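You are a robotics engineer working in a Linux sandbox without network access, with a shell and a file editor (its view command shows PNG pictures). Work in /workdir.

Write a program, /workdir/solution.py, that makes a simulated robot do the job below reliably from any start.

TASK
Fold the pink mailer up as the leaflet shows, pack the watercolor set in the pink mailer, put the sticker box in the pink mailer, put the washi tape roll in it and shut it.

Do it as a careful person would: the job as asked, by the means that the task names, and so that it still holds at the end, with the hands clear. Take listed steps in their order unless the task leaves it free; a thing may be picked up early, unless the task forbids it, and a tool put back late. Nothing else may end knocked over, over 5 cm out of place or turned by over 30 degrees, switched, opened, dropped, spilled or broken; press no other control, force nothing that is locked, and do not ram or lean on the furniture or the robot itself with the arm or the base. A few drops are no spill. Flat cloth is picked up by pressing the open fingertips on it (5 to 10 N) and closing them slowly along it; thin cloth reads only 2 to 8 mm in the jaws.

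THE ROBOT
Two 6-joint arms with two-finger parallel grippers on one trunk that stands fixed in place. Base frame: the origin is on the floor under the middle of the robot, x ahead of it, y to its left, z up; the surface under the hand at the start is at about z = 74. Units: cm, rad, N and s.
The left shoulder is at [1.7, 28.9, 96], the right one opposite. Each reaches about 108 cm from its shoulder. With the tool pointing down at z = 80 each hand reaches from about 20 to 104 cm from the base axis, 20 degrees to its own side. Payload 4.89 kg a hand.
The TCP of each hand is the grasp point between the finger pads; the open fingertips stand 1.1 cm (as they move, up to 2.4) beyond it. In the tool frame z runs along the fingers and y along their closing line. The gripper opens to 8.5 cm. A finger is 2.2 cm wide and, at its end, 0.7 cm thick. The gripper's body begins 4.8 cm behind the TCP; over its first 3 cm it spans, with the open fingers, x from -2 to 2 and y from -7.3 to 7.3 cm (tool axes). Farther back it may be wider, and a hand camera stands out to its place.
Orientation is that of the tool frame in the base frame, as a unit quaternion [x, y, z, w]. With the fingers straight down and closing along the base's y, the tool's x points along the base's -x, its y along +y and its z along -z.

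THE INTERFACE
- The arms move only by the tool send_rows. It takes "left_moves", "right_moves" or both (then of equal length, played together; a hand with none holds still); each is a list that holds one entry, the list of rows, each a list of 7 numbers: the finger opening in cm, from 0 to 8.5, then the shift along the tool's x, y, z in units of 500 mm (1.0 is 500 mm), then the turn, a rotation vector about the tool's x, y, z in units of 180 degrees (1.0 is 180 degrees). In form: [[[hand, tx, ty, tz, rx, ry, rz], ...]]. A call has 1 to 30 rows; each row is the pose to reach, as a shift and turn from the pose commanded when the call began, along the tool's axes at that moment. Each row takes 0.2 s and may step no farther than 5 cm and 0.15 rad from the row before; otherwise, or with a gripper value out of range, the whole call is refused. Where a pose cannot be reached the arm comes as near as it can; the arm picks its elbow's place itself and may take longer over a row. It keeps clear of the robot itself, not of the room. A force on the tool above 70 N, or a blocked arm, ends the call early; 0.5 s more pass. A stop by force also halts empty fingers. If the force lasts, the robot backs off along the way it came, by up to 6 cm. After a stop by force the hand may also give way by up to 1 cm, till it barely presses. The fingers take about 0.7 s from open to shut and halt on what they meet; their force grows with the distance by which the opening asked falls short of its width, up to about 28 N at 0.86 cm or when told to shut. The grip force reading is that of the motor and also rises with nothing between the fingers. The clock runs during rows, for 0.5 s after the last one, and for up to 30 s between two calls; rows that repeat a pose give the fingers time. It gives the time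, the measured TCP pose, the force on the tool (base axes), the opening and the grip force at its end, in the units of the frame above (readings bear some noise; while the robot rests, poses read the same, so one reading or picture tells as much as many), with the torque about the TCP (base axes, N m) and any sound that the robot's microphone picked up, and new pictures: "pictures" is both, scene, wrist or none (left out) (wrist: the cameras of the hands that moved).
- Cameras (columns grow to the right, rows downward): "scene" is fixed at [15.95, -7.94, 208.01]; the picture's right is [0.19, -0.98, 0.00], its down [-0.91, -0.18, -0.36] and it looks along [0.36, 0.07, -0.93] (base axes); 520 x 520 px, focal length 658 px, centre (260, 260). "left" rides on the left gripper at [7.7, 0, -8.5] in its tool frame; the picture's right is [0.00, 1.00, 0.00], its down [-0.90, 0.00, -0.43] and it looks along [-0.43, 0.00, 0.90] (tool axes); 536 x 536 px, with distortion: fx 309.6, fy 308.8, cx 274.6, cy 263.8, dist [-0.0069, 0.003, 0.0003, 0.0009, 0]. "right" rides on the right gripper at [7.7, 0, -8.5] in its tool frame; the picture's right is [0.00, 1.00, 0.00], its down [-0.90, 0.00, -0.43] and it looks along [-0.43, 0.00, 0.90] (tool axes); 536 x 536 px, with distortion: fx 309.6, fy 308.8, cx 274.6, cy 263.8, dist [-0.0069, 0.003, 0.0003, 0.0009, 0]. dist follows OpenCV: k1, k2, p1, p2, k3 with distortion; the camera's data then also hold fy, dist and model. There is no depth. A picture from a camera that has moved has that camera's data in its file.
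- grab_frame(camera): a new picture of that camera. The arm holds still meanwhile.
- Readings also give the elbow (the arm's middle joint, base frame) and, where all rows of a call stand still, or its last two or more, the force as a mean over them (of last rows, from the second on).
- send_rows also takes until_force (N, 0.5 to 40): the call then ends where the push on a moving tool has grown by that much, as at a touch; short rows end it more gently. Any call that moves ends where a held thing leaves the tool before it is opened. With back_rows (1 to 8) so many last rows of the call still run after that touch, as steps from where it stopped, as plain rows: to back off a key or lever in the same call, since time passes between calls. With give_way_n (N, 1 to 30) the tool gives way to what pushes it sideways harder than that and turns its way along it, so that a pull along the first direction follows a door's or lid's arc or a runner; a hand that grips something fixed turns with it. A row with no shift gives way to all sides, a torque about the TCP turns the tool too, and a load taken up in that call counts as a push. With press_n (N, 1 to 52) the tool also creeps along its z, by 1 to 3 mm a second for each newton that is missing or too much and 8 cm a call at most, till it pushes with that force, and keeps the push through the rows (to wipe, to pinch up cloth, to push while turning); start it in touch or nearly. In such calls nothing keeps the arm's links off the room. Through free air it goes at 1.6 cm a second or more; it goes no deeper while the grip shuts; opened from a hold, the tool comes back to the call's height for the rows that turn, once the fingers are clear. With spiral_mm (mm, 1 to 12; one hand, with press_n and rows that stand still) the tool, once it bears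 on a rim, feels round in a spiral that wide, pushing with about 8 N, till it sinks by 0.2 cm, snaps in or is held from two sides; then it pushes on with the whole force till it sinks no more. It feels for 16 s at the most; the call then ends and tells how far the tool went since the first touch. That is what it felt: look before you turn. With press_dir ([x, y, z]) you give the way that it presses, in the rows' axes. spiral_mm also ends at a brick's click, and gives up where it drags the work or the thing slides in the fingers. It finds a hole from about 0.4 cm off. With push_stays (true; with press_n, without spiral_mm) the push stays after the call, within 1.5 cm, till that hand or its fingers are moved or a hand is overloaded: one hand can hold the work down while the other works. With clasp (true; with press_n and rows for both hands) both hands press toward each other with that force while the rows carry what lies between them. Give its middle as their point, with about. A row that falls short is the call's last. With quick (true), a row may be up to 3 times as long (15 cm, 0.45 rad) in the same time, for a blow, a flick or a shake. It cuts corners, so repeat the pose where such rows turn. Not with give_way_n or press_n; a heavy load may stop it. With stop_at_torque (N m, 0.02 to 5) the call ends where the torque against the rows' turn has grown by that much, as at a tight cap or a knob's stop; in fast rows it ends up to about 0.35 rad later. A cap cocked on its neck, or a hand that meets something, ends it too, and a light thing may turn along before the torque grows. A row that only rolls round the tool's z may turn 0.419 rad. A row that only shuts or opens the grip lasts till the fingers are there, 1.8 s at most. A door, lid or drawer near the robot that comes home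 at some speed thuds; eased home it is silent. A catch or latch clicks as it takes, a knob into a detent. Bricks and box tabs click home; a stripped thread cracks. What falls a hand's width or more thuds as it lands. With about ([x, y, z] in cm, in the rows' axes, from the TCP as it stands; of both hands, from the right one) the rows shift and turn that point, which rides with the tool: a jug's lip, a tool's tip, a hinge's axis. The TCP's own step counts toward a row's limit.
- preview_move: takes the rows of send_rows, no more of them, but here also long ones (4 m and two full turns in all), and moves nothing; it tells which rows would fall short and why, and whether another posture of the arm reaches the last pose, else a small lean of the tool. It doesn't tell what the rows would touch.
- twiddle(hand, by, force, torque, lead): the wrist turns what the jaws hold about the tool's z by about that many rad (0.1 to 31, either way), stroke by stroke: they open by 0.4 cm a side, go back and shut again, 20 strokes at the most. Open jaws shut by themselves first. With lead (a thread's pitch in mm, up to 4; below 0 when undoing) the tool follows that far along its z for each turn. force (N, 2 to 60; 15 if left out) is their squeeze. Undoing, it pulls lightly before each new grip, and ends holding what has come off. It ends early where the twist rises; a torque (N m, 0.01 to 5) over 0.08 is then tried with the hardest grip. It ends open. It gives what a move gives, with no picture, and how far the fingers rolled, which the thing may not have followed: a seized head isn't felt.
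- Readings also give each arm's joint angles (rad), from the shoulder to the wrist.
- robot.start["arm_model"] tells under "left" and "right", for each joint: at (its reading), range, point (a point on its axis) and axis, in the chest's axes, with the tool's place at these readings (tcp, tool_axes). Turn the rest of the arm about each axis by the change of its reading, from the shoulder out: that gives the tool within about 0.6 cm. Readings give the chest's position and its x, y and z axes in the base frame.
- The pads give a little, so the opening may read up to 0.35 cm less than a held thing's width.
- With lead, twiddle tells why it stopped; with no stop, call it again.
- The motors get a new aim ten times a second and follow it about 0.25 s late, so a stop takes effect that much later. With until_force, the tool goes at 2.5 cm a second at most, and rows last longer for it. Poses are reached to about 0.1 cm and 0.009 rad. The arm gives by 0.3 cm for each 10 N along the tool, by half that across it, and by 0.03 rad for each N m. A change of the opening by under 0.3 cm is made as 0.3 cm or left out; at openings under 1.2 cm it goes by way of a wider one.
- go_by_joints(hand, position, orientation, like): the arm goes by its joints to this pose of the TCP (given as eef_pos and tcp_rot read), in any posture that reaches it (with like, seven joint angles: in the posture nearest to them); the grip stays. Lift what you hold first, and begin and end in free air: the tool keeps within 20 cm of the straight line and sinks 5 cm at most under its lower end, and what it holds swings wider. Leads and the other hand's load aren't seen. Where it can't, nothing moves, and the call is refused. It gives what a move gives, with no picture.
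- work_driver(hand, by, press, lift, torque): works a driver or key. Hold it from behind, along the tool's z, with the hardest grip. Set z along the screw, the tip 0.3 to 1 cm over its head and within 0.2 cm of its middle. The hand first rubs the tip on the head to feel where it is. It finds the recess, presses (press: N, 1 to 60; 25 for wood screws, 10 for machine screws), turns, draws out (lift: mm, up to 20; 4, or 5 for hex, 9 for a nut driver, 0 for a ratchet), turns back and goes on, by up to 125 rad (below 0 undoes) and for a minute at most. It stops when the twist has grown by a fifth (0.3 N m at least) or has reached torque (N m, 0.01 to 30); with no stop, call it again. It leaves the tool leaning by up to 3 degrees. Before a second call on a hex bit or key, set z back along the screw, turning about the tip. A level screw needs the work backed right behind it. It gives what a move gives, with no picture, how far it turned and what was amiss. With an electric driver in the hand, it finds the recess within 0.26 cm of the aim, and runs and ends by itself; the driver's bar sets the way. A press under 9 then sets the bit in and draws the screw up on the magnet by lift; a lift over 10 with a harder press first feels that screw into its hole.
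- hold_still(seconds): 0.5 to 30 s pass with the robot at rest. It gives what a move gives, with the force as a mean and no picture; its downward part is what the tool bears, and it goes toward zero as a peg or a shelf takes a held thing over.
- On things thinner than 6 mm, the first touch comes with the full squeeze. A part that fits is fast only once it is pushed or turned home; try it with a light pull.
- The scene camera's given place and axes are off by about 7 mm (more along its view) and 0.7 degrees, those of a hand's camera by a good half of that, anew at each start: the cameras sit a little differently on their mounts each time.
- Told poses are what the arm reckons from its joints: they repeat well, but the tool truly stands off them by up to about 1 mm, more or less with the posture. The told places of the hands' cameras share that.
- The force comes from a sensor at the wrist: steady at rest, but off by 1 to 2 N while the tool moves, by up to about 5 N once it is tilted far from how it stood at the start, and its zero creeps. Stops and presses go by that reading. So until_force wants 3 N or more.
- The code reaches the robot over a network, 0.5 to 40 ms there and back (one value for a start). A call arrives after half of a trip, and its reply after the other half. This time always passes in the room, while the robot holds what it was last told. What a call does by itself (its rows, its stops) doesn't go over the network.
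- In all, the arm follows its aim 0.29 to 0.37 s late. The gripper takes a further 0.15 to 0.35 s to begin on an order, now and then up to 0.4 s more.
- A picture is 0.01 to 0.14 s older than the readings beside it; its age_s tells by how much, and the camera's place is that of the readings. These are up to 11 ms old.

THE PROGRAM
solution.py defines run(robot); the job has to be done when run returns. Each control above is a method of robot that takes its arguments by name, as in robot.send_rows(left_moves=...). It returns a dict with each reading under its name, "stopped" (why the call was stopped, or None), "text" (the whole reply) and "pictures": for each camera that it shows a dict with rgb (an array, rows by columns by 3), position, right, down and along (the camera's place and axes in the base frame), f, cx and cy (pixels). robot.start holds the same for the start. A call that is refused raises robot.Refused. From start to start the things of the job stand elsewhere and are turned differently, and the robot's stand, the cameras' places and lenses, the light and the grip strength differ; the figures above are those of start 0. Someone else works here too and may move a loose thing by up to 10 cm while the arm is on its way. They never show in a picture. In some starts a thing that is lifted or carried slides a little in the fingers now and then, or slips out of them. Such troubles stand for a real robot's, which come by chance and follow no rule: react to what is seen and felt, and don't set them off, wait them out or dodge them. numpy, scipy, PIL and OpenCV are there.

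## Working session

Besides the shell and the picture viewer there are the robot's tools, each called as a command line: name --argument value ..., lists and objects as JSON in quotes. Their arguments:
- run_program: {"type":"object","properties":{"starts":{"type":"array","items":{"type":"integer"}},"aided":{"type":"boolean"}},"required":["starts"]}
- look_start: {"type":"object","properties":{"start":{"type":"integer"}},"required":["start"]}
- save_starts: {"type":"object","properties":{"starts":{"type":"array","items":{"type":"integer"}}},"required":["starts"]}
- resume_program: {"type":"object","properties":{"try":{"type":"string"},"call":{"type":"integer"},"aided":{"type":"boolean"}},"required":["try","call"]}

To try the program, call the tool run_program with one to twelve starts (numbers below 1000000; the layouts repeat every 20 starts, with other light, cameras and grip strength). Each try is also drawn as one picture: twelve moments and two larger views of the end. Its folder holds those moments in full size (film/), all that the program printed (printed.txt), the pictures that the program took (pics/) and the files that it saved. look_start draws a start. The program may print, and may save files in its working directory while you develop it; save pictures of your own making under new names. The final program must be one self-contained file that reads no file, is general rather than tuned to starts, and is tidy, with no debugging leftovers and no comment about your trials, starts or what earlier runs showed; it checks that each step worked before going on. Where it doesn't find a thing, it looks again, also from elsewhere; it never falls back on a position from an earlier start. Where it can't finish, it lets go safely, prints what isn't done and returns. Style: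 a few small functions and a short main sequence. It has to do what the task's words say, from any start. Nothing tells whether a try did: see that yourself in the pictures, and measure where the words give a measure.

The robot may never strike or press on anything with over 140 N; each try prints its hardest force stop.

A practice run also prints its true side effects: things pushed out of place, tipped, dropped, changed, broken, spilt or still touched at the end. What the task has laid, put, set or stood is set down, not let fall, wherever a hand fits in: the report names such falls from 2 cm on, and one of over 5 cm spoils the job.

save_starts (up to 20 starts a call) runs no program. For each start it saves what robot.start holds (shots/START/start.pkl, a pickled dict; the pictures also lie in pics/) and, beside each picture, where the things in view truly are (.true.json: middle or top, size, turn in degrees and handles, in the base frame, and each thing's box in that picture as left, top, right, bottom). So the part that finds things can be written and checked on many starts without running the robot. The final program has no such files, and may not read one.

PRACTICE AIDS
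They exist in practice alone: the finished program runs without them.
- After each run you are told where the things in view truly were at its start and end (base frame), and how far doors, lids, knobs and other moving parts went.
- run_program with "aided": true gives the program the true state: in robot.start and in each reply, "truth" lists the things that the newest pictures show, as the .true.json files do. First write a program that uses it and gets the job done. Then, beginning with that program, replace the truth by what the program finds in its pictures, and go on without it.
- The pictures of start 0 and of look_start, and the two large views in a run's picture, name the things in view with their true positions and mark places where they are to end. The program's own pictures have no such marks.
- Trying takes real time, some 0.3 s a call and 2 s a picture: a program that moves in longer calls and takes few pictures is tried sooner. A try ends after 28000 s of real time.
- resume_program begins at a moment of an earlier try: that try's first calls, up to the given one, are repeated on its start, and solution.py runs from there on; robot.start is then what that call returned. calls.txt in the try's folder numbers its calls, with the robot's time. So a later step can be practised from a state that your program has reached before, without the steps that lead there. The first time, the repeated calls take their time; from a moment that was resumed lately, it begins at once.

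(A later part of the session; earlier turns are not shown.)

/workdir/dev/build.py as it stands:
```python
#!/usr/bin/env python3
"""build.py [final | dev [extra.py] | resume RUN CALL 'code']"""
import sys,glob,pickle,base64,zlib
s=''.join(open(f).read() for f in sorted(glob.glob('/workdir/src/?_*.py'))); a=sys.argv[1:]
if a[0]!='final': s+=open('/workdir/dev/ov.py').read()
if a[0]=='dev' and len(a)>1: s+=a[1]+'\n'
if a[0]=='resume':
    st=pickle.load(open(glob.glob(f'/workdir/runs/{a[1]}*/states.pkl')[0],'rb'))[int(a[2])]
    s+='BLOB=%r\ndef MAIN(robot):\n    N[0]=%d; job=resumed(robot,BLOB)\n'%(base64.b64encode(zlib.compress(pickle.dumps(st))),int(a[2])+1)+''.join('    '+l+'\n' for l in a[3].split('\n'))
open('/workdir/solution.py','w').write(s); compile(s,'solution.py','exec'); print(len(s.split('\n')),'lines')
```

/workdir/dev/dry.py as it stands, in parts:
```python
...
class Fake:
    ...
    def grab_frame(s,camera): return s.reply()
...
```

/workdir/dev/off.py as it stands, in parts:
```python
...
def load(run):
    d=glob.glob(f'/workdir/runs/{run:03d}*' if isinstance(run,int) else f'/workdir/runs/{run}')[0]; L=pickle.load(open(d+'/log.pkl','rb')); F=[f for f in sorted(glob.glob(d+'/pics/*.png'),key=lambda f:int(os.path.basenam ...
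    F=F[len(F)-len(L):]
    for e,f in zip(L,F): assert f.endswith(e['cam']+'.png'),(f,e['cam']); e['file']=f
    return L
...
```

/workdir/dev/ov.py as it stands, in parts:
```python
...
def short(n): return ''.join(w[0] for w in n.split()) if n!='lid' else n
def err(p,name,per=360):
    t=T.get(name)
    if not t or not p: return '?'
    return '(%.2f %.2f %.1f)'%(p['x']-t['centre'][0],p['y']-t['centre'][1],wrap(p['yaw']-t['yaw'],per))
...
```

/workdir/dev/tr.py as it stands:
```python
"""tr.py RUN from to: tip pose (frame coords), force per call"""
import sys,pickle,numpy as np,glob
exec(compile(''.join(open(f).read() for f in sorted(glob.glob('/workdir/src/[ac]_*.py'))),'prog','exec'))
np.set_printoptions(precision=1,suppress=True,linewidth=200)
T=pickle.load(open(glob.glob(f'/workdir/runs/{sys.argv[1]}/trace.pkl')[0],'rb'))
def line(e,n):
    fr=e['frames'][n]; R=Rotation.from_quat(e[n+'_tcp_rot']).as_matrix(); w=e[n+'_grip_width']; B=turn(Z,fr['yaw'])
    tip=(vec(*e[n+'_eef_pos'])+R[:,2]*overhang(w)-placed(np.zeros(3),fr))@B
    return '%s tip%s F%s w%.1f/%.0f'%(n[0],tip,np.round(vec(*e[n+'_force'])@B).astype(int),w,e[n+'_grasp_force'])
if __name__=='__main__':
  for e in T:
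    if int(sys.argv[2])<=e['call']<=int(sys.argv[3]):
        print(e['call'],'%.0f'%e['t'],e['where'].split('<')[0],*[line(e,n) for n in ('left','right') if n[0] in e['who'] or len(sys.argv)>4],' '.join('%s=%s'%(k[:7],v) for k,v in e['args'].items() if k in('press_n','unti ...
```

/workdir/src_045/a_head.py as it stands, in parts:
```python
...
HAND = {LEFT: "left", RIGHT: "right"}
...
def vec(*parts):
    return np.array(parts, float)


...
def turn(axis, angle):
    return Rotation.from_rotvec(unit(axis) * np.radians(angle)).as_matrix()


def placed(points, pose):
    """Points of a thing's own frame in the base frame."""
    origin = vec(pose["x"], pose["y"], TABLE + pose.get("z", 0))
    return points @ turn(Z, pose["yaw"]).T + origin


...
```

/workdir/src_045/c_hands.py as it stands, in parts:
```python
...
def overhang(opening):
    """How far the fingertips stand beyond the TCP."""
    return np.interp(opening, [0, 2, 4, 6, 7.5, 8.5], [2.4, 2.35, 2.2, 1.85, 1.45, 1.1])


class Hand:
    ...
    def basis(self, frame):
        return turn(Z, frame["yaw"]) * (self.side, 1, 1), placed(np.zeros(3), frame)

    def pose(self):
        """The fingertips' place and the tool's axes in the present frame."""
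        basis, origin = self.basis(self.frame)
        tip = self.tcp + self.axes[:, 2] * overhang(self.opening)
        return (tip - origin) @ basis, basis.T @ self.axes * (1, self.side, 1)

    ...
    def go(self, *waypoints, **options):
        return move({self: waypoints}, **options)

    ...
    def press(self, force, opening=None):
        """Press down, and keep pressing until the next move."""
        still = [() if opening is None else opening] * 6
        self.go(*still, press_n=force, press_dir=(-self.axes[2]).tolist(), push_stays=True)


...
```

```bash
cd /workdir/dev; cat ../runs/048_start100/full.txt; python3 tr.py 048_start100 92 140 both | cut -c1-175
```

```text
19 t36 slide [56.4 -13.3 -38] 
32 t70 slide [42.0 -0.5 -89] 
47 t116 fold [41.5 -0.4 -89] bw=81/81 lid=-16/-17 lbe=0/-9
58 t155 fold [41.5 -0.4 -88] fw=89/87 lbe=0/-9 lfe=0/-13 rfe=0/-13
73 t200 fold [41.5 -0.3 -88] bw=75/75 fw=82/79 lbe=0/-9 lfe=0/-13 rbe=99/92 rfe=111/93
88 t246 fold [41.6 -0.4 -88] bw=75/75 fw=82/80 lbe=99/91 lfe=110/93 rbe=99/92 rfe=111/93
92 259 push_back_wall l tip[-5.1  6.8  3.5] F[1 3 1] w0.0/30 r tip[ 2.4 -0.3  0.6] F[ 1 -5 30] w0.0/27  
93 262 lock_side l tip[-17.1   5.9  10. ] F[0 1 0] w0.0/30 r tip[ 2.4 -0.3  0.6] F[ 1 -4 29] w0.0/26  
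94 264 push_front_wall l tip[-5.  -9.6  2.9] F[-1  0  0] w0.0/29 r tip[ 2.4 -0.3  0.6] F[ 1 -5 30] w0.0/27  
95 266 push_front_wall l tip[-5.  -6.8  3. ] F[ 1 -2  0] w0.0/27 r tip[ 2.4 -0.3  0.6] F[ 1 -4 30] w0.0/27  
96 267 lock_side l tip[-11.1  -9.6  10. ] F[0 0 0] w0.0/30 r tip[ 2.4 -0.3  0.6] F[ 2 -4 30] w0.0/27  
97 270 roll_over l tip[-21.2  -5.   -3.2] F[1 2 1] w0.0/30 r tip[ 2.4 -0.3  0.6] F[ 0 -5 30] w0.0/27  
98 275 roll_over l tip[-9.8  0.  10.7] F[0 2 1] w0.0/30 r tip[ 2.5 -0.2  0.6] F[ 2 -2 29] w0.0/27  
99 280 roll_over l tip[-7.5  0.   7.2] F[-1  1  3] w5.5/0 r tip[ 2.5 -0.2  0.6] F[ 2 -3 30] w0.0/26  
100 282 roll_over l tip[-7.4 -0.   3.2] F[0 1 2] w5.5/1 r tip[ 2.5 -0.2  0.6] F[ 2 -2 30] w0.0/27  
101 284 roll_over l tip[-8.2  0.   3.1] F[ 6  1 -1] w1.6/6 r tip[ 2.5 -0.2  0.6] F[ 2 -2 30] w0.0/27  
102 286 roll_over l tip[-8.3  2.2  2.2] F[1 2 1] w1.4/2 r tip[ 2.4 -0.1  0.6] F[ 1  0 29] w0.0/27  stopped in row 4 (left hand): the held thing left the tool; 
103 286 roll_over l tip[-8.3  2.2  2.2] F[0 0 5] w1.4/3 r tip[ 2.4 -0.1  0.6] F[ 1  0 28] w0.0/26  
104 289 knead l tip[-8.4  2.2  2.1] F[-5  1  5] w1.0/36 r tip[ 2.4 -0.1  0.6] F[ 1  1 28] w0.0/27 press_n=5 
105 291 knead l tip[-8.4  2.2  2.1] F[-8 -1 22] w1.0/37 r tip[ 2.4 -0.1  0.6] F[ 2  1 29] w0.0/27 press_n=25 
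106 293 knead l tip[-8.4  2.1  1.2] F[-2 -1 24] w1.6/0 r tip[ 2.5 -0.1  0.6] F[ 1  1 28] w0.0/27 press_n=25 
107 295 let_up l tip[-8.4  2.1  1.2] F[-2 -2 25] w1.6/1 r tip[ 2.4 -0.4 12.5] F[0 0 0] w0.0/29  
108 300 push_back_wall l tip[-8.4  2.2  1.2] F[-2 -2 25] w1.5/0 r tip[ 5.  10.   3.5] F[0 2 0] w0.0/30  
109 303 push_back_wall l tip[-8.3  2.2  1.2] F[-2 -1 25] w1.6/1 r tip[5.1 6.8 3.5] F[ 1  4 -1] w0.0/30  
110 305 knead l tip[-8.4  2.2  1.3] F[-2 -3  5] w1.0/36 r tip[5.1 6.9 3.5] F[ 0  5 -1] w0.0/29 press_n=5 
111 307 knead l tip[-8.4  2.2  1.2] F[-2 -2 24] w1.0/37 r tip[5.1 6.8 3.5] F[ 0  6 -2] w0.0/30 press_n=25 
112 309 knead l tip[-8.4  2.2  1.2] F[-2 -2 24] w1.4/0 r tip[5.1 6.8 3.5] F[ 0  3 -1] w0.0/30 press_n=25 
113 312 lock_side l tip[-8.4  2.2  1.2] F[-5 -3 27] w1.4/0 r tip[17.  6. 10.] F[0 1 0] w0.0/30  
114 314 push_front_wall l tip[-8.4  2.2  1.2] F[-1 -2 26] w1.4/0 r tip[ 5.1 -9.5  3. ] F[0 1 0] w0.0/30  
115 316 push_front_wall l tip[-8.4  2.2  1.2] F[-1 -2 26] w1.4/0 r tip[ 5.1 -6.7  3. ] F[-1 -1 -1] w0.0/30  
116 318 knead l tip[-8.4  2.2  1.3] F[-2  1  5] w1.0/36 r tip[ 5.  -6.7  3. ] F[0 0 0] w0.0/29 press_n=5 
117 320 knead l tip[-8.4  2.2  1.2] F[-3  0 24] w1.0/37 r tip[ 5.  -6.7  3. ] F[0 0 0] w0.0/30 press_n=25 
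118 322 knead l tip[-8.3  2.2  1.2] F[-4  0 26] w1.5/0 r tip[ 5.  -6.7  3. ] F[0 0 0] w0.0/30 press_n=25 
119 324 lock_side l tip[-8.3  2.2  1.2] F[-3  0 24] w1.5/0 r tip[11.1 -9.5 10. ] F[-1  0  0] w0.0/29  
120 328 push_back_wall l tip[-8.3  2.2  1.2] F[-1 -1 24] w1.5/0 r tip[ 5.  10.   3.5] F[0 1 0] w0.0/30  
121 330 push_back_wall l tip[-8.3  2.2  1.2] F[-1 -1 25] w1.5/0 r tip[5.1 6.9 3.5] F[2 5 0] w0.0/29  
122 332 knead l tip[-8.3  2.2  1.3] F[ 1 -2  5] w1.0/36 r tip[5.  6.9 3.5] F[-1  5 -1] w0.0/29 press_n=5 
123 334 knead l tip[-8.3  2.2  1.2] F[-2 -2 24] w1.0/36 r tip[5.  6.9 3.5] F[-1  5 -1] w0.0/30 press_n=25 
124 336 knead l tip[-8.3  2.1  1.2] F[-2 -2 27] w1.5/0 r tip[5.  6.8 3.5] F[ 0  3 -1] w0.0/29 press_n=25 
125 339 lock_side l tip[-8.3  2.2  1.2] F[-1 -1 24] w1.5/0 r tip[17.1  6.1 10. ] F[0 1 0] w0.0/29  
126 342 push_front_wall l tip[-8.3  2.2  1.2] F[-1 -2 25] w1.5/0 r tip[ 5.1 -9.5  3. ] F[0 0 0] w0.0/30  
127 344 push_front_wall l tip[-8.3  2.2  1.2] F[-1 -1 24] w1.5/0 r tip[ 5.1 -6.7  3. ] F[ 0 -1  0] w0.0/30  
128 346 knead l tip[-8.3  2.2  1.2] F[-1  2  5] w1.0/37 r tip[ 5.1 -6.7  3. ] F[0 0 0] w0.0/29 press_n=5 
129 348 knead l tip[-8.3  2.2  1.2] F[-3  1 24] w1.0/37 r tip[ 5.1 -6.7  3. ] F[0 1 0] w0.0/30 press_n=25 
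130 350 knead l tip[-8.3  2.2  1.2] F[ 0  1 26] w1.5/0 r tip[ 5.1 -6.7  3. ] F[0 1 0] w0.0/30 press_n=25 
131 352 lock_side l tip[-8.3  2.2  1.2] F[ 0  0 25] w1.5/0 r tip[11.  -9.4 10.1] F[-1  1  0] w0.0/30  
132 353 lock_side l tip[-8.3  2.2  1.3] F[-2  0 24] w3.0/0 r tip[11.  -9.4 10.1] F[0 1 0] w0.0/30  
133 356 lock_side l tip[-8.4 -2.2 13.2] F[0 1 0] w3.0/0 r tip[11.  -9.4 10.1] F[-1  1  0] w0.0/30  
134 356 back_off l tip[-8.4 -2.2 13.2] F[1 1 0] w3.0/0 r tip[11.  -9.4 10.1] F[-1  1  0] w0.0/30  
135 358 back_off l tip[-8.4 -2.2 19.1] F[0 1 0] w3.0/0 r tip[11.  -9.4 10.1] F[-1  1  0] w0.0/30  
136 359 back_off l tip[-8.4 -2.3 24. ] F[-1  1  0] w3.0/0 r tip[11.  -9.4 10.1] F[-1  1  0] w0.0/30  
137 360 back_off l tip[-8.4 -2.3 24. ] F[0 1 0] w3.0/0 r tip[11.  -9.4 10.1] F[-1  1  0] w0.0/30  
138 361 back_off l tip[-8.4 -2.3 24. ] F[0 1 0] w3.0/0 r tip[11.  -9.4 16. ] F[ 0  0 -1] w0.0/30  
139 362 back_off l tip[-8.4 -2.2 24. ] F[-1  1  0] w3.0/0 r tip[11.  -9.4 24. ] F[-1  1  0] w0.0/30  
140 364 rest l tip[-25.   -0.1  24. ] F[0 0 0] w0.0/28 r tip[25.  0. 24.] F[-1  0  0] w0.0/30  
```

View /workdir/runs/048_start126/film.png

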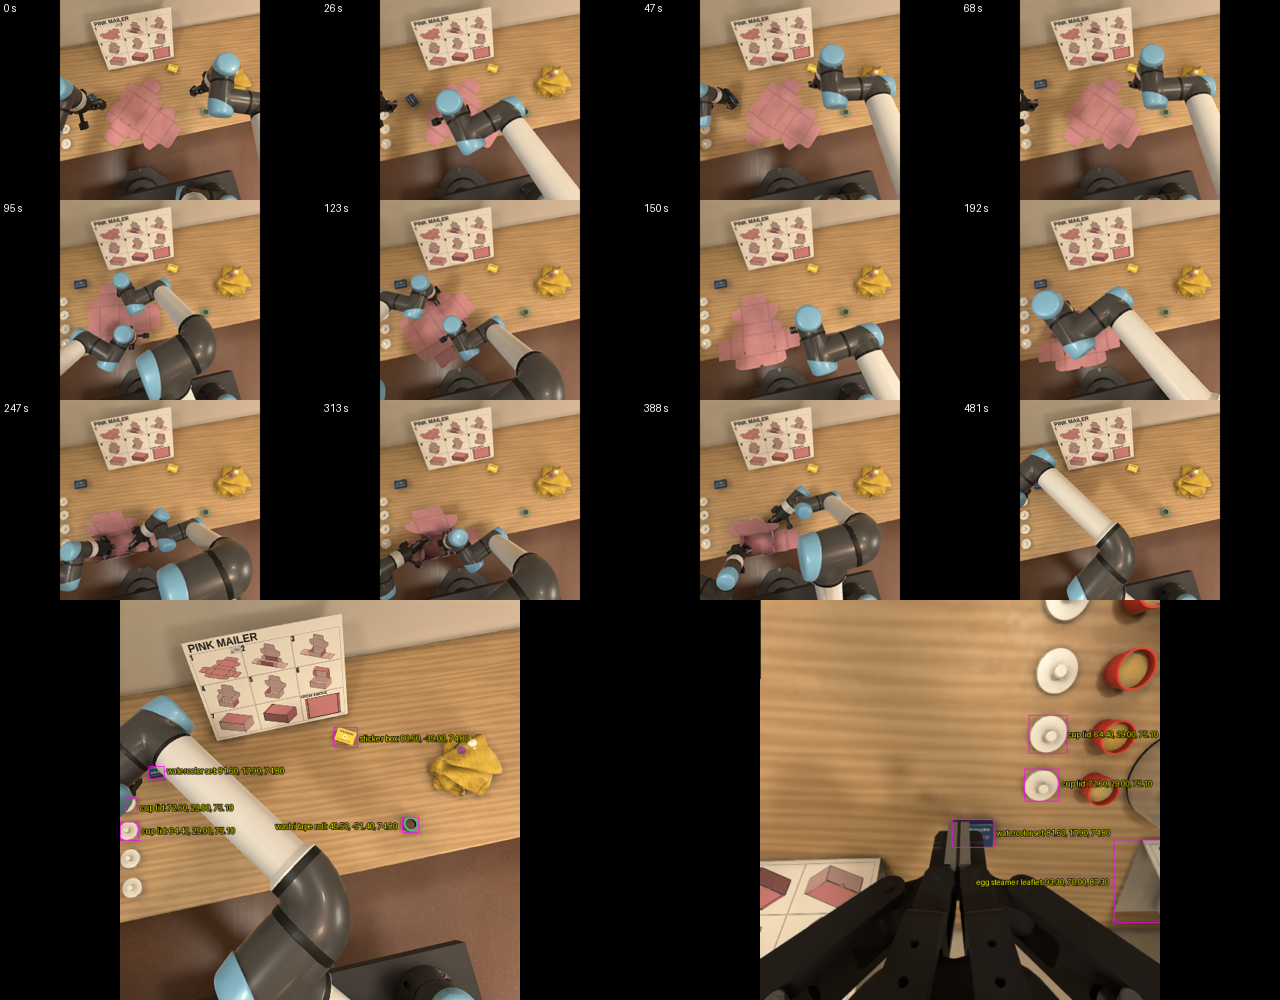

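```bash
cd /workdir/dev; cat locks.py; cat > locks2.py <<'EOF'
import sys,glob,pickle,re,numpy as np
sys.argv=[sys.argv[0],'048_start100']+sys.argv[1:]
exec(open('tr.py').read().split("if __name__")[0])
for d in sorted(sum([glob.glob('/workdir/runs/%s*/trace.pkl'%r) for r in sys.argv[2:]],[])):
    T=pickle.load(open(d,'rb')); d=d[:-10]; edge=float(re.search(r'edge ([\d.]+)',open(d+'/printed.txt').read())[1])
    F=[l.split('[')[1].split()[0] for l in open(d+'/full.txt') if 'slide' in l][-1:]+[l.split('[')[1].split()[0] for l in open(d+'/full.txt') if 'bw=' in l and 'lid=' in l][:1]
    out=d.split('/')[-1]+' inset '+' '.join('%.1f'%(float(x)-edge) for x in F)
    for s,n in (('l','left'),('r','right')):
        K=[e for e in T if e['where'].startswith('knead') and e['who']==[s]]
        if not K: continue
        pre=[e for e in T if e['call']==K[0]['call']-1][0]
        def tip(e):
            fr=e['frames'][n]; R=Rotation.from_quat(e[n+'_tcp_rot']).as_matrix(); w=e[n+'_grip_width']; B=turn(Z,fr['yaw'])
            return (vec(*e[n+'_eef_pos'])+R[:,2]*overhang(w)-placed(np.zeros(3),fr))@B
        out+=' | %s n=%d in%.1f'%(s,len(K)//3,K[0]['frames'][n]['x']-edge)+''.join(' z%.1f w%.2f/%.0f'%(tip(e)[2],e[n+'_grip_width'],e[n+'_grasp_force']) for e in K[:3])
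    print(out)
EOF
python3 locks2.py 041 048
```

```text
import sys,pickle,glob,numpy as np
sys.argv=[sys.argv[0],'039_start46']+sys.argv[1:]
exec(open('tr.py').read().split("if __name__")[0])
for f in sorted(sum([glob.glob(f'/workdir/runs/{r}_*/trace.pkl') for r in sys.argv[2].split(',')],[])):
    T=pickle.load(open(f,'rb')); out={}
    for e in T:
        w=e['where'].split('<')
        if w[0]=='knead' or (w[0]=='lock_side' and 'press_n' in e['args']):
            n='left' if 'l' in e['who'] else 'right'
            s=line(e,n); out.setdefault(n,[]).append(s[s.index(']',4)-4:s.index(']',4)]+s[s.index(' F['):s.index(' F[')+5].replace(' F[',' x')+s[s.rindex(' w'):])
    g=[e['left_grasp_force'] for e in T if e['left_grip_width']<0.1]; h=[e['right_grasp_force'] for e in T if e['right_grip_width']<0.1]
    print(f.split('/')[-2],'strength',np.median(g),np.median(h))
    for n,v in out.items(): print('   ',n,len(v),' |'.join(v[:5]))
041_start43 inset 2.6 1.9 | l n=1 in2.1 z2.3 w1.01/23 z2.3 w1.01/24 z1.1 w1.49/0 | r n=2 in2.6 z3.0 w1.49/22 z3.0 w1.37/19 z1.6 w1.73/8
041_start46 inset 2.3 1.9 | l n=1 in2.0 z2.3 w0.96/20 z2.2 w1.01/20 z1.1 w1.49/0 | r n=4 in2.3 z3.0 w1.97/16 z2.9 w1.97/15 z2.3 w1.92/12
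041_start48 inset 2.4 1.8 | l n=1 in2.0 z2.1 w0.99/24 z2.1 w0.99/23 z1.1 w1.48/0 | r n=1 in2.6 z2.7 w1.03/24 z2.7 w1.03/24 z1.1 w1.52/0
041_start51 inset 2.6 2.1 | l n=1 in2.2 z2.7 w1.04/36 z2.6 w1.04/36 z1.1 w1.57/1 | r n=1 in2.7 z3.3 w1.07/36 z3.3 w1.07/36 z1.1 w1.57/2
041_start55 inset 16.6
041_start56 inset 2.5 2.0 | l n=1 in2.1 z2.2 w0.99/26 z2.2 w0.99/26 z1.1 w1.49/0 | r n=1 in2.5 z2.7 w0.99/27 z2.7 w0.99/27 z1.1 w1.49/0
041_start57 inset 2.4 1.8 | l n=1 in2.0 z2.1 w0.97/39 z2.1 w0.97/39 z1.0 w1.51/0 | r n=1 in2.4 z2.2 w1.00/38 z2.2 w1.00/39 z1.0 w1.57/0
041_start60 inset 2.3 1.8 | l n=1 in2.0 z2.1 w0.95/39 z2.1 w0.95/39 z1.1 w1.53/0 | r n=1 in2.4 z2.8 w1.05/39 z2.8 w1.05/39 z1.1 w1.53/2
041_start61 inset 2.4 1.9 | l n=1 in2.1 z2.4 w0.95/32 z2.4 w0.95/32 z1.1 w1.51/0 | r n=1 in2.5 z2.4 w1.01/32 z2.4 w1.01/32 z1.1 w1.51/1
041_start64 inset 2.5 1.9 | l n=1 in2.0 z2.1 w0.96/34 z2.1 w0.96/34 z1.0 w1.51/0 | r n=1 in2.3 z2.4 w1.03/34 z2.4 w1.03/34 z1.1 w1.56/2
041_start67 inset 2.5 1.9 | l n=2 in2.0 z2.2 w0.99/32 z2.2 w0.99/32 z1.2 w1.45/0 | r n=1 in2.4 z2.6 w1.03/31 z2.6 w1.03/32 z1.1 w1.56/2
041_start73 inset 2.5 1.9 | l n=1 in2.1 z2.0 w0.99/32 z2.0 w0.99/32 z1.1 w1.44/0 | r n=1 in2.6 z2.2 w0.99/32 z2.2 w0.99/32 z1.0 w1.48/0
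048_start100 inset 2.3 1.8 | l n=5 in1.9 z2.1 w0.96/36 z2.1 w0.96/37 z1.2 w1.57/0
048_start101 inset 8.6 1.6 | l n=5 in1.8 z2.2 w0.95/35 z2.2 w0.95/35 z1.3 w1.56/1 | r n=1 in2.5 z2.4 w1.03/35 z2.4 w1.03/35 z1.1 w1.56/2
048_start103 inset 14.3 2.1 | l n=2 in2.3 z2.1 w0.95/39 z2.0 w0.95/39 z1.2 w1.51/0 | r n=1 in2.6 z2.3 w1.00/40 z2.3 w1.00/40 z1.0 w1.48/2
048_start105 inset 8.0 1.8 | l n=2 in2.0 z2.2 w0.97/27 z2.2 w0.97/27 z1.2 w1.57/0 | r n=1 in2.3 z2.6 w1.05/27 z2.6 w1.05/27 z1.0 w1.51/0
048_start109 inset 8.1 2.0 | l n=2 in2.2 z2.0 w0.97/44 z2.0 w0.97/44 z1.2 w1.51/0 | r n=1 in2.6 z3.5 w1.43/27 z3.5 w1.08/44 z1.2 w1.57/2
048_start112 inset 8.4 1.9 | l n=2 in2.1 z2.0 w0.97/29 z2.0 w0.97/29 z1.3 w1.55/1 | r n=1 in2.4 z2.4 w1.04/29 z2.4 w1.04/29 z1.0 w1.55/2
048_start117 inset 14.5 2.1 | l n=2 in2.3 z2.0 w0.96/30 z2.0 w0.96/30 z1.2 w1.56/0 | r n=1 in2.6 z2.5 w1.04/30 z2.5 w1.04/29 z1.1 w1.56/2
048_start119 inset 14.6 2.0 | l n=1 in2.2 z2.0 w0.96/38 z1.9 w0.96/39 z1.1 w1.52/0 | r n=1 in2.5 z2.2 w1.00/39 z2.2 w1.00/39 z1.0 w1.52/2
048_start126 inset 2.2 1.7 | l n=5 in1.8 z2.1 w0.96/29 z2.1 w0.96/30 z1.2 w1.59/1
048_start42 inset 8.3 2.1 | l n=1 in2.3 z2.0 w0.96/40 z2.0 w0.96/40 z1.1 w1.52/0 | r n=1 in2.5 z2.4 w1.00/40 z2.3 w1.00/41 z1.0 w1.60/2
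048_start48 inset 8.1 2.0 | l n=2 in2.2 z2.2 w0.95/24 z2.2 w0.95/24 z1.3 w1.44/0 | r n=2 in2.6 z3.1 w2.05/18 z3.1 w2.01/19 z2.6 w2.05/11
048_start56 inset 9.4 1.9 | l n=1 in2.0 z2.1 w0.96/25 z2.1 w0.99/26 z1.1 w1.45/0 | r n=1 in2.4 z2.7 w0.99/27 z2.7 w0.99/27 z1.1 w1.49/1
```

```bash
cd /workdir/runs; for d in 041_start43 041_start48 041_start57 041_start60 041_start67 048_start100 048_start126 048_start101 048_start103 048_start119 048_start42 048_start56; do echo $d $(grep fold $d/full.txt | sed -n '1p;4p;5p' | sed -E 's/^[0-9]+ t[0-9]+ fold //; s/=[-0-9]+\//=/g' | tr '\n' '|'); done; cd ../dev; python3 tr.py 048_start100 33 47 both | cut -c1-150;  python3 tr.py 041_start60 33 47 both | cut -c1-150
```

```text
041_start43 [41.7 -1.5 -91] bw=82 lid=-15 lbe=-10|[41.9 -1.5 -91] bw=75 fw=80 lbe=91 lfe=93 rbe=91 rfe=94|[42.4 -1.5 -94] bw=88 low=90|
041_start48 [56.6 -0.3 -91] bw=81 lid=-15 lbe=-9|[56.8 -0.3 -90] bw=74 fw=80 lbe=93 lfe=92 rbe=92 rfe=91|[57.3 -0.3 -93] bw=88 low=90|
041_start57 [41.4 4.0 -90] bw=82 lid=-15 lbe=-9|[41.7 4.0 -90] bw=76 fw=79 lbe=91 lfe=94 rbe=90 rfe=93|[42.0 3.8 -92] bw=88 low=90|
041_start60 [41.5 -0.3 -90] bw=82 lid=-14 lbe=-10|[41.6 -0.3 -90] bw=75 fw=81 lbe=92 lfe=92 rbe=92 rfe=92|[42.1 -0.3 -92] bw=87 low=90|
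041_start67 [46.4 -2.3 -89] bw=81 lid=-15 lbe=-9|[46.6 -2.3 -89] bw=74 fw=81 lbe=93 lfe=92 rbe=92 rfe=92|[46.9 -2.4 -93] bw=91 low=90|
048_start100 [41.5 -0.4 -89] bw=81 lid=-17 lbe=-9|[41.6 -0.4 -88] bw=75 fw=80 lbe=91 lfe=93 rbe=92 rfe=93|
048_start126 [41.3 0.5 269] bw=81 lid=-17 lbe=-9|[41.4 0.5 269] bw=74 fw=79 lbe=91 lfe=93 rbe=92 rfe=92|
048_start101 [51.2 -0.6 -89] bw=81 lid=-16 lbe=-10|[51.4 -0.6 -89] bw=77 fw=80 lbe=90 lfe=95 rbe=91 rfe=94|[52.1 -0.6 -90] bw=90 low=90|
048_start103 [41.9 -1.9 -90] bw=81 lid=-16 lbe=-9|[42.1 -2.0 -90] bw=74 fw=80 lbe=92 lfe=92 rbe=91 rfe=92|[42.4 -2.1 -93] bw=91 low=90|
048_start119 [41.7 -6.1 -91] bw=81 lid=-18 lbe=-10|[41.9 -6.1 -90] bw=75 fw=81 lbe=92 lfe=93 rbe=91 rfe=91|[42.1 -6.2 -92] bw=88 low=90|
048_start42 [56.9 -3.7 -90] bw=81 lid=-17 lbe=-9|[57.1 -3.8 -90] bw=75 fw=80 lbe=93 lfe=92 rbe=92 rfe=93|[57.3 -3.8 -91] bw=88 low=90|
048_start56 [46.6 -0.4 -90] bw=81 lid=-17 lbe=-9|[46.7 -0.4 -90] bw=75 fw=81 lbe=92 lfe=93 rbe=92 rfe=92|[47.2 -0.5 -92] bw=88 low=90|
33 73 raise_back l tip[ -3.  -10.    0.7] F[0 1 0] w0.0/30 r tip[12.  25.3  2.7] F[0 1 0] w0.0/30  
34 75 raise_back l tip[-3.  -9.9 -1.3] F[0 1 1] w0.0/27 r tip[12.  25.3  2.7] F[1 1 0] w0.0/30  
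35 76 raise_back l tip[-3.  -9.9 -1.3] F[0 0 1] w0.0/27 r tip[ 4.5 24.4  2.6] F[1 1 0] w0.0/30  
36 78 raise_back l tip[ -3.  -10.    0.9] F[0 1 0] w0.0/30 r tip[ 4.5 24.4  2.6] F[ 1  1 -1] w0.0/30  
37 80 hold_down l tip[-2.   0.7  1.3] F[-1  1  6] w0.0/27 r tip[ 4.5 24.4  2.6] F[ 1  1 -1] w0.0/30  
38 82 hold_down l tip[-2.   0.8  0.9] F[-4  0 30] w0.0/27 r tip[ 4.6 24.4  2.7] F[ 1  1 -2] w0.0/30 press_n=30 
39 88 raise_back l tip[-2.   0.8  0.9] F[-4  0 31] w0.0/27 r tip[4.6 7.5 5.1] F[0 4 1] w0.0/29  
40 90 raise_back l tip[-2.   0.7  1. ] F[-2 -1 29] w0.0/27 r tip[4.6 2.  3.5] F[-4 20 35] w0.0/30  
41 101 raise_back l tip[-2.   0.7  1. ] F[-2 -2 30] w0.0/27 r tip[4.6 1.9 3.5] F[-3 18 35] w0.0/29 seconds=10 
42 105 raise_back l tip[-2.   0.7  1. ] F[-3 -2 30] w0.0/27 r tip[23.9  0.1 14. ] F[ 0  1 -1] w0.0/30  
43 107 raise_back l tip[-12.   -3.8  13. ] F[0 1 2] w0.0/30 r tip[24.   0.1 14. ] F[-1  1 -1] w0.0/29  
44 111 rest l tip[-25.   -0.1  24.1] F[0 0 0] w0.0/30 r tip[25.   0.1 24. ] F[ 0  0 -1] w0.0/30  
45 113 see_mailer l tip[-25.    0.3  24.1] F[0 1 0] w0.0/30 r tip[ 5.   7.  29.1] F[0 0 0] w0.0/30  
47 116 rest l tip[-25.    0.3  24.1] F[0 0 0] w0.0/30 r tip[25.  0. 24.] F[0 0 0] w0.0/30  
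33 62 raise_back l tip[-3.  -9.9 -1.2] F[0 0 1] w0.0/30 r tip[12.  25.3  2.6] F[-3 -6  1] w0.0/32  
34 64 raise_back l tip[ -3.  -10.   -1.2] F[0 0 1] w0.0/30 r tip[ 4.4 24.4  2.6] F[-4 -5  1] w0.0/33  
35 65 raise_back l tip[ -3. -10.   1.] F[ 0  0 -1] w0.0/32 r tip[ 4.5 24.4  2.6] F[-4 -5  1] w0.0/32  
36 68 hold_down l tip[-2.  -0.4  1.3] F[0 0 1] w0.0/32 r tip[ 4.5 24.4  2.6] F[-4 -5  1] w0.0/31  
37 70 hold_down l tip[-2.  -0.3  1. ] F[-3  1 28] w0.0/30 r tip[ 4.5 24.4  2.6] F[-3 -6  0] w0.0/32 press_n=30 
38 75 raise_back l tip[-2.  -0.3  1. ] F[-3  1 31] w0.0/30 r tip[4.6 7.5 5.2] F[-3 -4  2] w0.0/32  
39 78 raise_back l tip[-2.  -0.4  0.9] F[-3 -1 30] w0.0/30 r tip[4.5 1.9 3.6] F[-5 14 38] w0.0/32  
40 88 raise_back l tip[-2.  -0.5  0.9] F[-3 -2 31] w0.0/30 r tip[4.5 1.9 3.6] F[-4 11 38] w0.0/32 seconds=10 
41 92 raise_back l tip[-2.  -0.5  0.9] F[-3 -1 31] w0.0/30 r tip[24.  -0.1 14. ] F[-3 -6  0] w0.0/32  
42 94 raise_back l tip[-12.   -3.8  12.9] F[1 1 0] w0.0/33 r tip[24. -0. 14.] F[-3 -6  0] w0.0/32  
43 97 rest l tip[-25.   0.  24.] F[0 0 0] w0.0/33 r tip[25. -0. 24.] F[ 0 -1  0] w0.0/32  
44 100 see_mailer l tip[-25.    0.1  24. ] F[0 0 0] w0.0/32 r tip[ 5.   6.9 29. ] F[ 0  1 -1] w0.0/32  
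46 103 rest l tip[-25.    0.1  24. ] F[0 0 0] w0.0/32 r tip[25.  -0.  24.1] F[0 0 0] w0.0/32  
47 106 hold_down l tip[-3.9  2.   0.9] F[0 0 0] w0.0/32 r tip[25.   0.  24.1] F[ 0  0 -1] w0.0/32  
```

```bash
cd /workdir/runs; diff <(sed -n '/^def hold_down/,/^def fold_tray/p' 041_start60/solution.py) <(sed -n '/^def hold_down/,/^def fold_tray/p' 048_start100/solution.py); diff <(sed -n '/^class Hand/,/^REST/p' 041_start60/solution.py) <(sed -n '/^class Hand/,/^REST/p' 048_start100/solution.py); for d in 045_start*; do echo $d $(ls $d/pics/*.png | xargs -n1 basename | cut -c1-3 | python3 -c "
import sys
L=[int(x) for x in sys.stdin.read().split()]; print([b-a for a,b in zip(L,L[1:]) if b-a>12][:9])"); done; cd ../dev; python3 tr.py 041_start60 88 108 both | cut -c1-150
```

```text
12c12
<     """Tip the blank over the table's edge, get under the lid and bend the back wall over."""
---
>     """Bring the blank to the table's edge, tip it there, get under the lid and bend the back wall over."""
17a18,19
>     if job.mailer.get("back", 0) < 15:
>         slide_to_edge(job)
23c25
<     hold_down(helper, vec(2, -0.4, 0), leaning(-Y, 40, -Y))
---
>     hold_down(helper, vec(2, 0.7, 0), leaning(-Y, 42, -Y))
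150,165d151
< 
< 
< def draw_in(job):
<     """Take the tray by its wall and slide it back from the table's edge."""
<     hand = job.hands[RIGHT]
<     goal = dict(x=max(job.edge + 8, 54), y=job.mailer["y"], yaw=FACING)
<     hand.go((vec(8.5, 0, 12), 3), vec(8.5, 0, 4.5))
<     hand.grip(0.5)
<     hand.go(goal, step=2)
<     hand.grip(3)
<     hand.go(vec(8.5, 0, 14))
<     job.mailer = job.mailer | goal
<     job.rest()
<     see_mailer(job, "lid")
<     if job.mailer["x"] < goal["x"] - 2:
<         raise Trouble("the tray did not follow the hand")
045_start100 [13, 20, 15, 19, 19, 56, 27, 14, 13]
045_start101 [15, 14, 20, 13, 19, 17, 28, 28, 13]
045_start103 [13, 18, 19, 13, 19, 17, 35, 27, 13]
045_start105 [14, 20, 15, 18, 18, 29, 27, 13, 13]
045_start106 [15, 13, 20, 13, 19, 17, 27, 34, 13]
045_start109 [13, 21, 15, 19, 19, 36, 27, 13, 13]
045_start112 [14, 22, 15, 19, 19, 29, 27, 13, 13]
045_start117 [14, 22, 15, 19, 19, 28, 29, 13, 13]
045_start119 [22, 15, 19, 19, 30, 28, 13, 13, 15]
045_start126 [15, 13, 20, 21]
045_start255 [14, 14, 19, 13, 19, 17, 35, 27, 13]
045_start275 [16, 15, 14, 19, 13, 18, 18, 34, 28]
88 236 hold_down l tip[-25.   0.  24.] F[0 0 0] w0.0/32 r tip[ 2.5 -0.4  1. ] F[-2 -1  0] w0.0/32  
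89 238 hold_down l tip[-25.  -0.  24.] F[0 0 0] w0.0/32 r tip[ 2.5 -0.4  0.7] F[ 1 -8 29] w0.0/30 press_n=30 
90 242 push_back_wall l tip[-5.2 10.   3.4] F[-1 -1  0] w0.0/32 r tip[ 2.5 -0.4  0.7] F[ 0 -7 29] w0.0/30  
91 244 push_back_wall l tip[-5.1  6.8  3.4] F[-1  0  0] w0.0/32 r tip[ 2.5 -0.4  0.7] F[ 1 -8 29] w0.0/30  
92 247 lock_side l tip[-17.1   6.    9.9] F[-1  0 -1] w0.0/32 r tip[ 2.5 -0.4  0.7] F[ 1 -8 29] w0.0/30  
93 250 push_front_wall l tip[-5.2 -9.5  2.9] F[0 0 0] w0.0/32 r tip[ 2.5 -0.4  0.7] F[ 1 -8 29] w0.0/30  
94 252 push_front_wall l tip[-5.2 -6.8  2.9] F[ 0 -2  0] w0.0/30 r tip[ 2.5 -0.4  0.7] F[ 1 -7 29] w0.0/30  
95 254 lock_side l tip[-11.1  -9.5   9.9] F[0 0 0] w0.0/33 r tip[ 2.5 -0.4  0.7] F[ 1 -7 29] w0.0/30  
96 258 roll_over l tip[-21.4  -4.9  -3.1] F[-1  0  0] w0.0/32 r tip[ 2.5 -0.4  0.7] F[ 1 -7 29] w0.0/30  
97 262 roll_over l tip[-9.8  0.1 10.6] F[-2  0 -1] w0.0/32 r tip[ 2.6 -0.3  0.6] F[ 2 -4 28] w0.0/30  
98 267 roll_over l tip[-7.6  0.1  7.1] F[-1  1  2] w5.6/0 r tip[ 2.6 -0.3  0.6] F[ 2 -4 28] w0.0/30  
99 269 roll_over l tip[-7.6  0.1  3.1] F[0 0 2] w5.5/1 r tip[ 2.6 -0.3  0.6] F[ 2 -4 28] w0.0/30  
100 272 roll_over l tip[-8.3  0.1  3. ] F[ 5  1 -2] w1.6/8 r tip[ 2.6 -0.3  0.6] F[ 2 -4 28] w0.0/30  
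101 274 roll_over l tip[-8.4  2.   2.3] F[0 1 0] w1.5/3 r tip[ 2.5 -0.2  0.6] F[ 1 -3 31] w0.0/30  stopped in row 4 (left hand): the held thing left t
102 275 roll_over l tip[-8.4  2.2  2.2] F[ 1 -3  6] w1.5/4 r tip[ 2.5 -0.2  0.6] F[ 1 -3 31] w0.0/30  
103 277 knead l tip[-8.6  2.2  2.1] F[-5 -1  7] w0.9/39 r tip[ 2.5 -0.2  0.6] F[ 1 -2 30] w0.0/30 press_n=5 
104 279 knead l tip[-8.6  2.3  2.1] F[-8 -5 27] w0.9/39 r tip[ 2.6 -0.2  0.6] F[ 1 -1 30] w0.0/30 press_n=25 
105 281 knead l tip[-8.4  2.2  1.1] F[-4 -5 24] w1.5/0 r tip[ 2.6 -0.2  0.6] F[ 1 -2 30] w0.0/30 press_n=25 
106 283 let_up l tip[-8.4  2.2  1. ] F[-3 -6 25] w1.5/0 r tip[ 2.5 -0.5 12.5] F[ 0 -1 -1] w0.0/32  
107 284 lock_side l tip[-8.4  2.1  1.1] F[-4 -6 24] w3.0/0 r tip[ 2.5 -0.5 12.4] F[ 0 -1 -1] w0.0/32  
108 287 lock_side l tip[-8.3 -2.  13.1] F[0 0 0] w3.0/0 r tip[ 2.5 -0.4 12.4] F[-1 -1  0] w0.0/32  
```

```bash
cd /workdir/dev; python3 - <<'EOF'
s=open('build.py').read()
s=s.replace("""st=pickle.load(open(glob.glob(f'/workdir/runs/{a[1]}*/states.pkl')[0],'rb'))[int(a[2])]""","""S=pickle.load(open(glob.glob(f'/workdir/runs/{a[1]}*/states.pkl')[0],'rb')); st=S[max(k for k in S if k<=int(a[2]))]""")
open('build.py','w').write(s)
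EOF
cat > lk.txt <<'EOF'
hand,helper=job.hands[SIDE],job.hands[-SIDE]; hand.opening=1.4; sd=HAND[SIDE]
def rep(tag):
    for c in (helper.name,'scene'): robot.grab_frame(camera=c)
    r=hand.reply; B=hand.basis(hand.frame)[0]; m=T.get('pink mailer')
    print(tag,'tip%s'%np.array2string(hand.pose()[0],precision=2),'F',vec(*r[sd+'_force'])@B,'w%.2f/%.0f'%(r[sd+'_grip_width'],r[sd+'_grasp_force']),'clicks',hand.clicks+helper.clicks,
          *['%s=%.1f'%(short(n),T[n]['now']) for n in ('back wall','front wall',sd+' outer wall',sd+' wall top',sd+' inner wall',sd+' back ear',sd+' front ear') if n in T],m and err(job.mailer,'pink mailer')); T.clear()
def P(f,o): hand.press(f,o); rep('%s,%s'%(f,o))
def W(f,*dx):
    p=hand.pose()[0]; hand.go(*[p+d*X for d in dx],(),(),step=0.1,press_n=f,press_dir=(-hand.axes[2]).tolist(),push_stays=True); rep('W%s %s'%(f,dx))
EOF
./build.py resume 048_start100 103 "SIDE=LEFT
$(cat lk.txt)
rep('start')
P(5,0);P(25,0);P(25,1.5);P(5,1.15);P(25,1.15);P(40,1.15);P(25,1.5);W(25,0.4);W(25,-0.4)"
```

```text
1334 lines
```

resume_program --try "048_start100" --call 103 --aided true

```text
start 100: the program ran to its end; ended at 306 s after 30 calls; force stops 0; side effects: fm box is still touched; fm box left roll is still touched; picture: runs/049_start100/film.png
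truly, at the start (base frame, cm): pink mailer middle [56.3, -13.3, 74.1], turned -38.0 degrees; watercolor set middle [58.4, 28.4, 74.8], turned -145.0 degrees; pink mailer inside top [56.5, -13.0, 74.3], turned -38.0 degrees; sticker box middle [55.5, -38.6, 74.8], turned -89.0 degrees; washi tape roll middle [81.9, -33.1, 74.8], turned 149.0 degrees; pink mailer left lid wing middle [59.2, 6.8, 74.1], turned to 0.0 degrees (shut 90.0, open 0.0); pink mailer right front ear middle [59.6, -27.0, 74.1], turned to -0.0 degrees (shut 90.0, open 0.0); pink mailer left back ear middle [53.0, 0.4, 74.1], turned to 0.0 degrees (shut 90.0, open 0.0); pink mailer front wall middle [50.8, -20.3, 74.1], turned to 0.0 degrees (shut 90.0, open 0.0); pink mailer tuck flap middle [72.3, 7.2, 74.1], turned to -0.0 degrees (shut 90.0, open 0.0); pink mailer lid middle [67.2, 0.6, 74.1], turned to -0.0 degrees (shut 90.0, open 0.0); pink mailer back wall middle [61.8, -6.3, 74.1], turned to -0.0 degrees (shut 90.0, open 0.0); pink mailer right outer wall middle [65.8, -20.8, 74.1], turned to -0.0 degrees (shut 90.0, open 0.0); pink mailer left wall top middle [43.9, -3.7, 74.1], turned to -0.0 degrees (shut 90.0, open 0.0); pink mailer left inner wall middle [41.2, -1.5, 74.1], turned to -0.0 degrees (shut 90.0, open 0.0); pink mailer left outer wall middle [46.8, -5.9, 74.1], turned to -0.0 degrees (shut 90.0, open 0.0)
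truly, at the end (base frame, cm): pink mailer middle [42.0, -0.3, 74.1], turned -91.0 degrees; watercolor set middle [58.4, 28.4, 74.8], turned -145.0 degrees; pink mailer inside top [42.4, -0.3, 74.3], turned -91.0 degrees; sticker box middle [55.5, -38.6, 74.8], turned -89.0 degrees; washi tape roll middle [81.9, -33.1, 74.8], turned 149.0 degrees; pink mailer left outer wall middle [42.1, 8.5, 77.4], turned to 89.9 degrees (shut 90.0, open 0.0); pink mailer left inner wall middle [42.1, 7.7, 77.7], turned to 107.6 degrees (shut 90.0, open 0.0); pink mailer left back ear middle [45.7, 8.1, 77.6], turned to 90.0 degrees (shut 90.0, open 0.0); pink mailer left wall top middle [42.1, 8.2, 80.8], turned to 69.6 degrees (shut 90.0, open 0.0); pink mailer left front ear middle [38.8, 8.2, 77.4], turned to 89.5 degrees (shut 90.0, open 0.0); pink mailer right front ear middle [38.6, -8.6, 77.4], turned to 93.2 degrees (shut 90.0, open 0.0); pink mailer front wall middle [36.2, -0.2, 77.4], turned to 87.3 degrees (shut 90.0, open 0.0); pink mailer right back ear middle [45.4, -8.8, 77.6], turned to 91.5 degrees (shut 90.0, open 0.0); pink mailer back wall middle [48.1, -0.4, 77.4], turned to 82.3 degrees (shut 90.0, open 0.0); pink mailer right outer wall middle [41.8, -12.4, 74.2], turned to 0.1 degrees (shut 90.0, open 0.0); pink mailer left lid wing middle [51.0, 9.6, 85.6], turned to -0.0 degrees (shut 90.0, open 0.0)
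truly, parts that move: pink mailer left lid wing turns from 90 (shut) to 0 (open) degrees: 0 at the start, 0 to 0 on the way, -0 at the end; pink mailer right front ear turns from 90 (shut) to 0 (open) degrees: -0 at the start, -27.9 to 161.4 on the way, 93.2 at the end; pink mailer left back ear turns from 90 (shut) to 0 (open) degrees: 0 at the start, -22.6 to 157.9 on the way, 90 at the end; pink mailer front wall turns from 90 (shut) to 0 (open) degrees: 0 at the start, -0.5 to 146.7 on the way, 87.3 at the end; pink mailer tuck flap turns from 90 (shut) to 0 (open) degrees: -0 at the start, -0 to 1.1 on the way, 1 at the end; pink mailer lid turns from 90 (shut) to 0 (open) degrees: -0 at the start, -36.9 to 7.6 on the way, -17.3 at the end; pink mailer back wall turns from 90 (shut) to 0 (open) degrees: -0 at the start, -0.6 to 144.6 on the way, 82.3 at the end; pink mailer right outer wall turns from 90 (shut) to 0 (open) degrees: -0 at the start, -0 to 0.1 on the way, 0.1 at the end
start tip[8.29 2.17 2.15] F [-0.6  0.2  5.1] w1.45/3 clicks 0 bw=82.3 fw=87.4 low=89.6 lwt=70.6 liw=104.3 lbe=89.5 lfe=89.5 (-0.42 -0.05 2.5)
5,0 tip[8.45 2.23 2.13] F [5.  0.9 8.1] w0.96/35 clicks 0 bw=82.4 fw=87.4 low=90.3 lwt=68.4 liw=111.6 lbe=89.9 lfe=89.9 (-0.42 -0.05 2.5)
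25,0 tip[8.45 2.24 2.1 ] F [ 7.3  0.2 22.8] w0.96/34 clicks 0 bw=82.4 fw=87.4 low=90.3 lwt=69.0 liw=111.1 lbe=89.9 lfe=89.9 (-0.42 -0.05 2.5)
25,1.5 tip[8.33 2.11 1.21] F [ 0.4 -4.3 24.1] w1.57/1 clicks 0 bw=82.3 fw=87.3 low=89.8 lwt=70.1 liw=105.2 lbe=90.1 lfe=90.3 (-0.42 -0.05 2.5)
5,1.15 tip[8.36 2.14 1.3 ] F [-2.  -0.6  2.8] w1.28/3 clicks 0 bw=82.3 fw=87.3 low=89.8 lwt=69.5 liw=107.7 lbe=89.8 lfe=89.5 (-0.42 -0.05 2.5)
25,1.15 tip[8.36 2.14 1.22] F [ 1.  -2.8 24.3] w1.28/3 clicks 0 bw=82.3 fw=87.3 low=89.8 lwt=69.6 liw=107.7 lbe=89.9 lfe=89.5 (-0.42 -0.05 2.5)
40,1.15 tip[8.34 2.08 1.16] F [ 3.7 -5.8 38.9] w1.28/2 clicks 0 bw=82.3 fw=87.3 low=89.8 lwt=69.9 liw=107.4 lbe=89.9 lfe=89.5 (-0.42 -0.05 2.5)
25,1.5 tip[8.33 2.12 1.2 ] F [ 2.6 -3.1 26.3] w1.51/0 clicks 0 bw=82.3 fw=87.3 low=90.0 lwt=69.5 liw=107.7 lbe=90.2 lfe=89.6 (-0.42 -0.05 2.5)
W25 (0.4,) tip[8.49 2.17 1.23] F [-9.1 -3.6 24.6] w1.51/0 clicks 0 bw=82.3 fw=87.3 low=89.6 lwt=70.0 liw=107.3 lbe=89.4 lfe=89.5 (-0.42 -0.05 2.5)
W25 (-0.4,) tip[8.36 2.15 1.22] F [ 2.8 -3.  23.6] w1.51/0 clicks 0 bw=82.3 fw=87.3 low=89.9 lwt=69.6 liw=107.6 lbe=90.0 lfe=89.5 (-0.42 -0.05 2.5)
end t306 calls 133 real 110 00:08
```

```bash
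cd /workdir/dev; ./build.py resume 048_start100 103 "SIDE=LEFT
$(cat lk.txt)
P(5,0);P(25,0);P(25,1.5); let_up(helper)
out=push_back_wall(helper); rep('pushed')
P(5,0);P(25,0);P(25,1.5);P(5,1.15);P(25,1.15);P(25,1.5);W(25,0.5);W(25,-0.5);P(5,0);P(45,0)
helper.go(*out); rep('out')
job.look(helper,job.mailer,vec(9,0,12),leaning(X,25,X)); rep('look')"
```

```text
1337 lines
```

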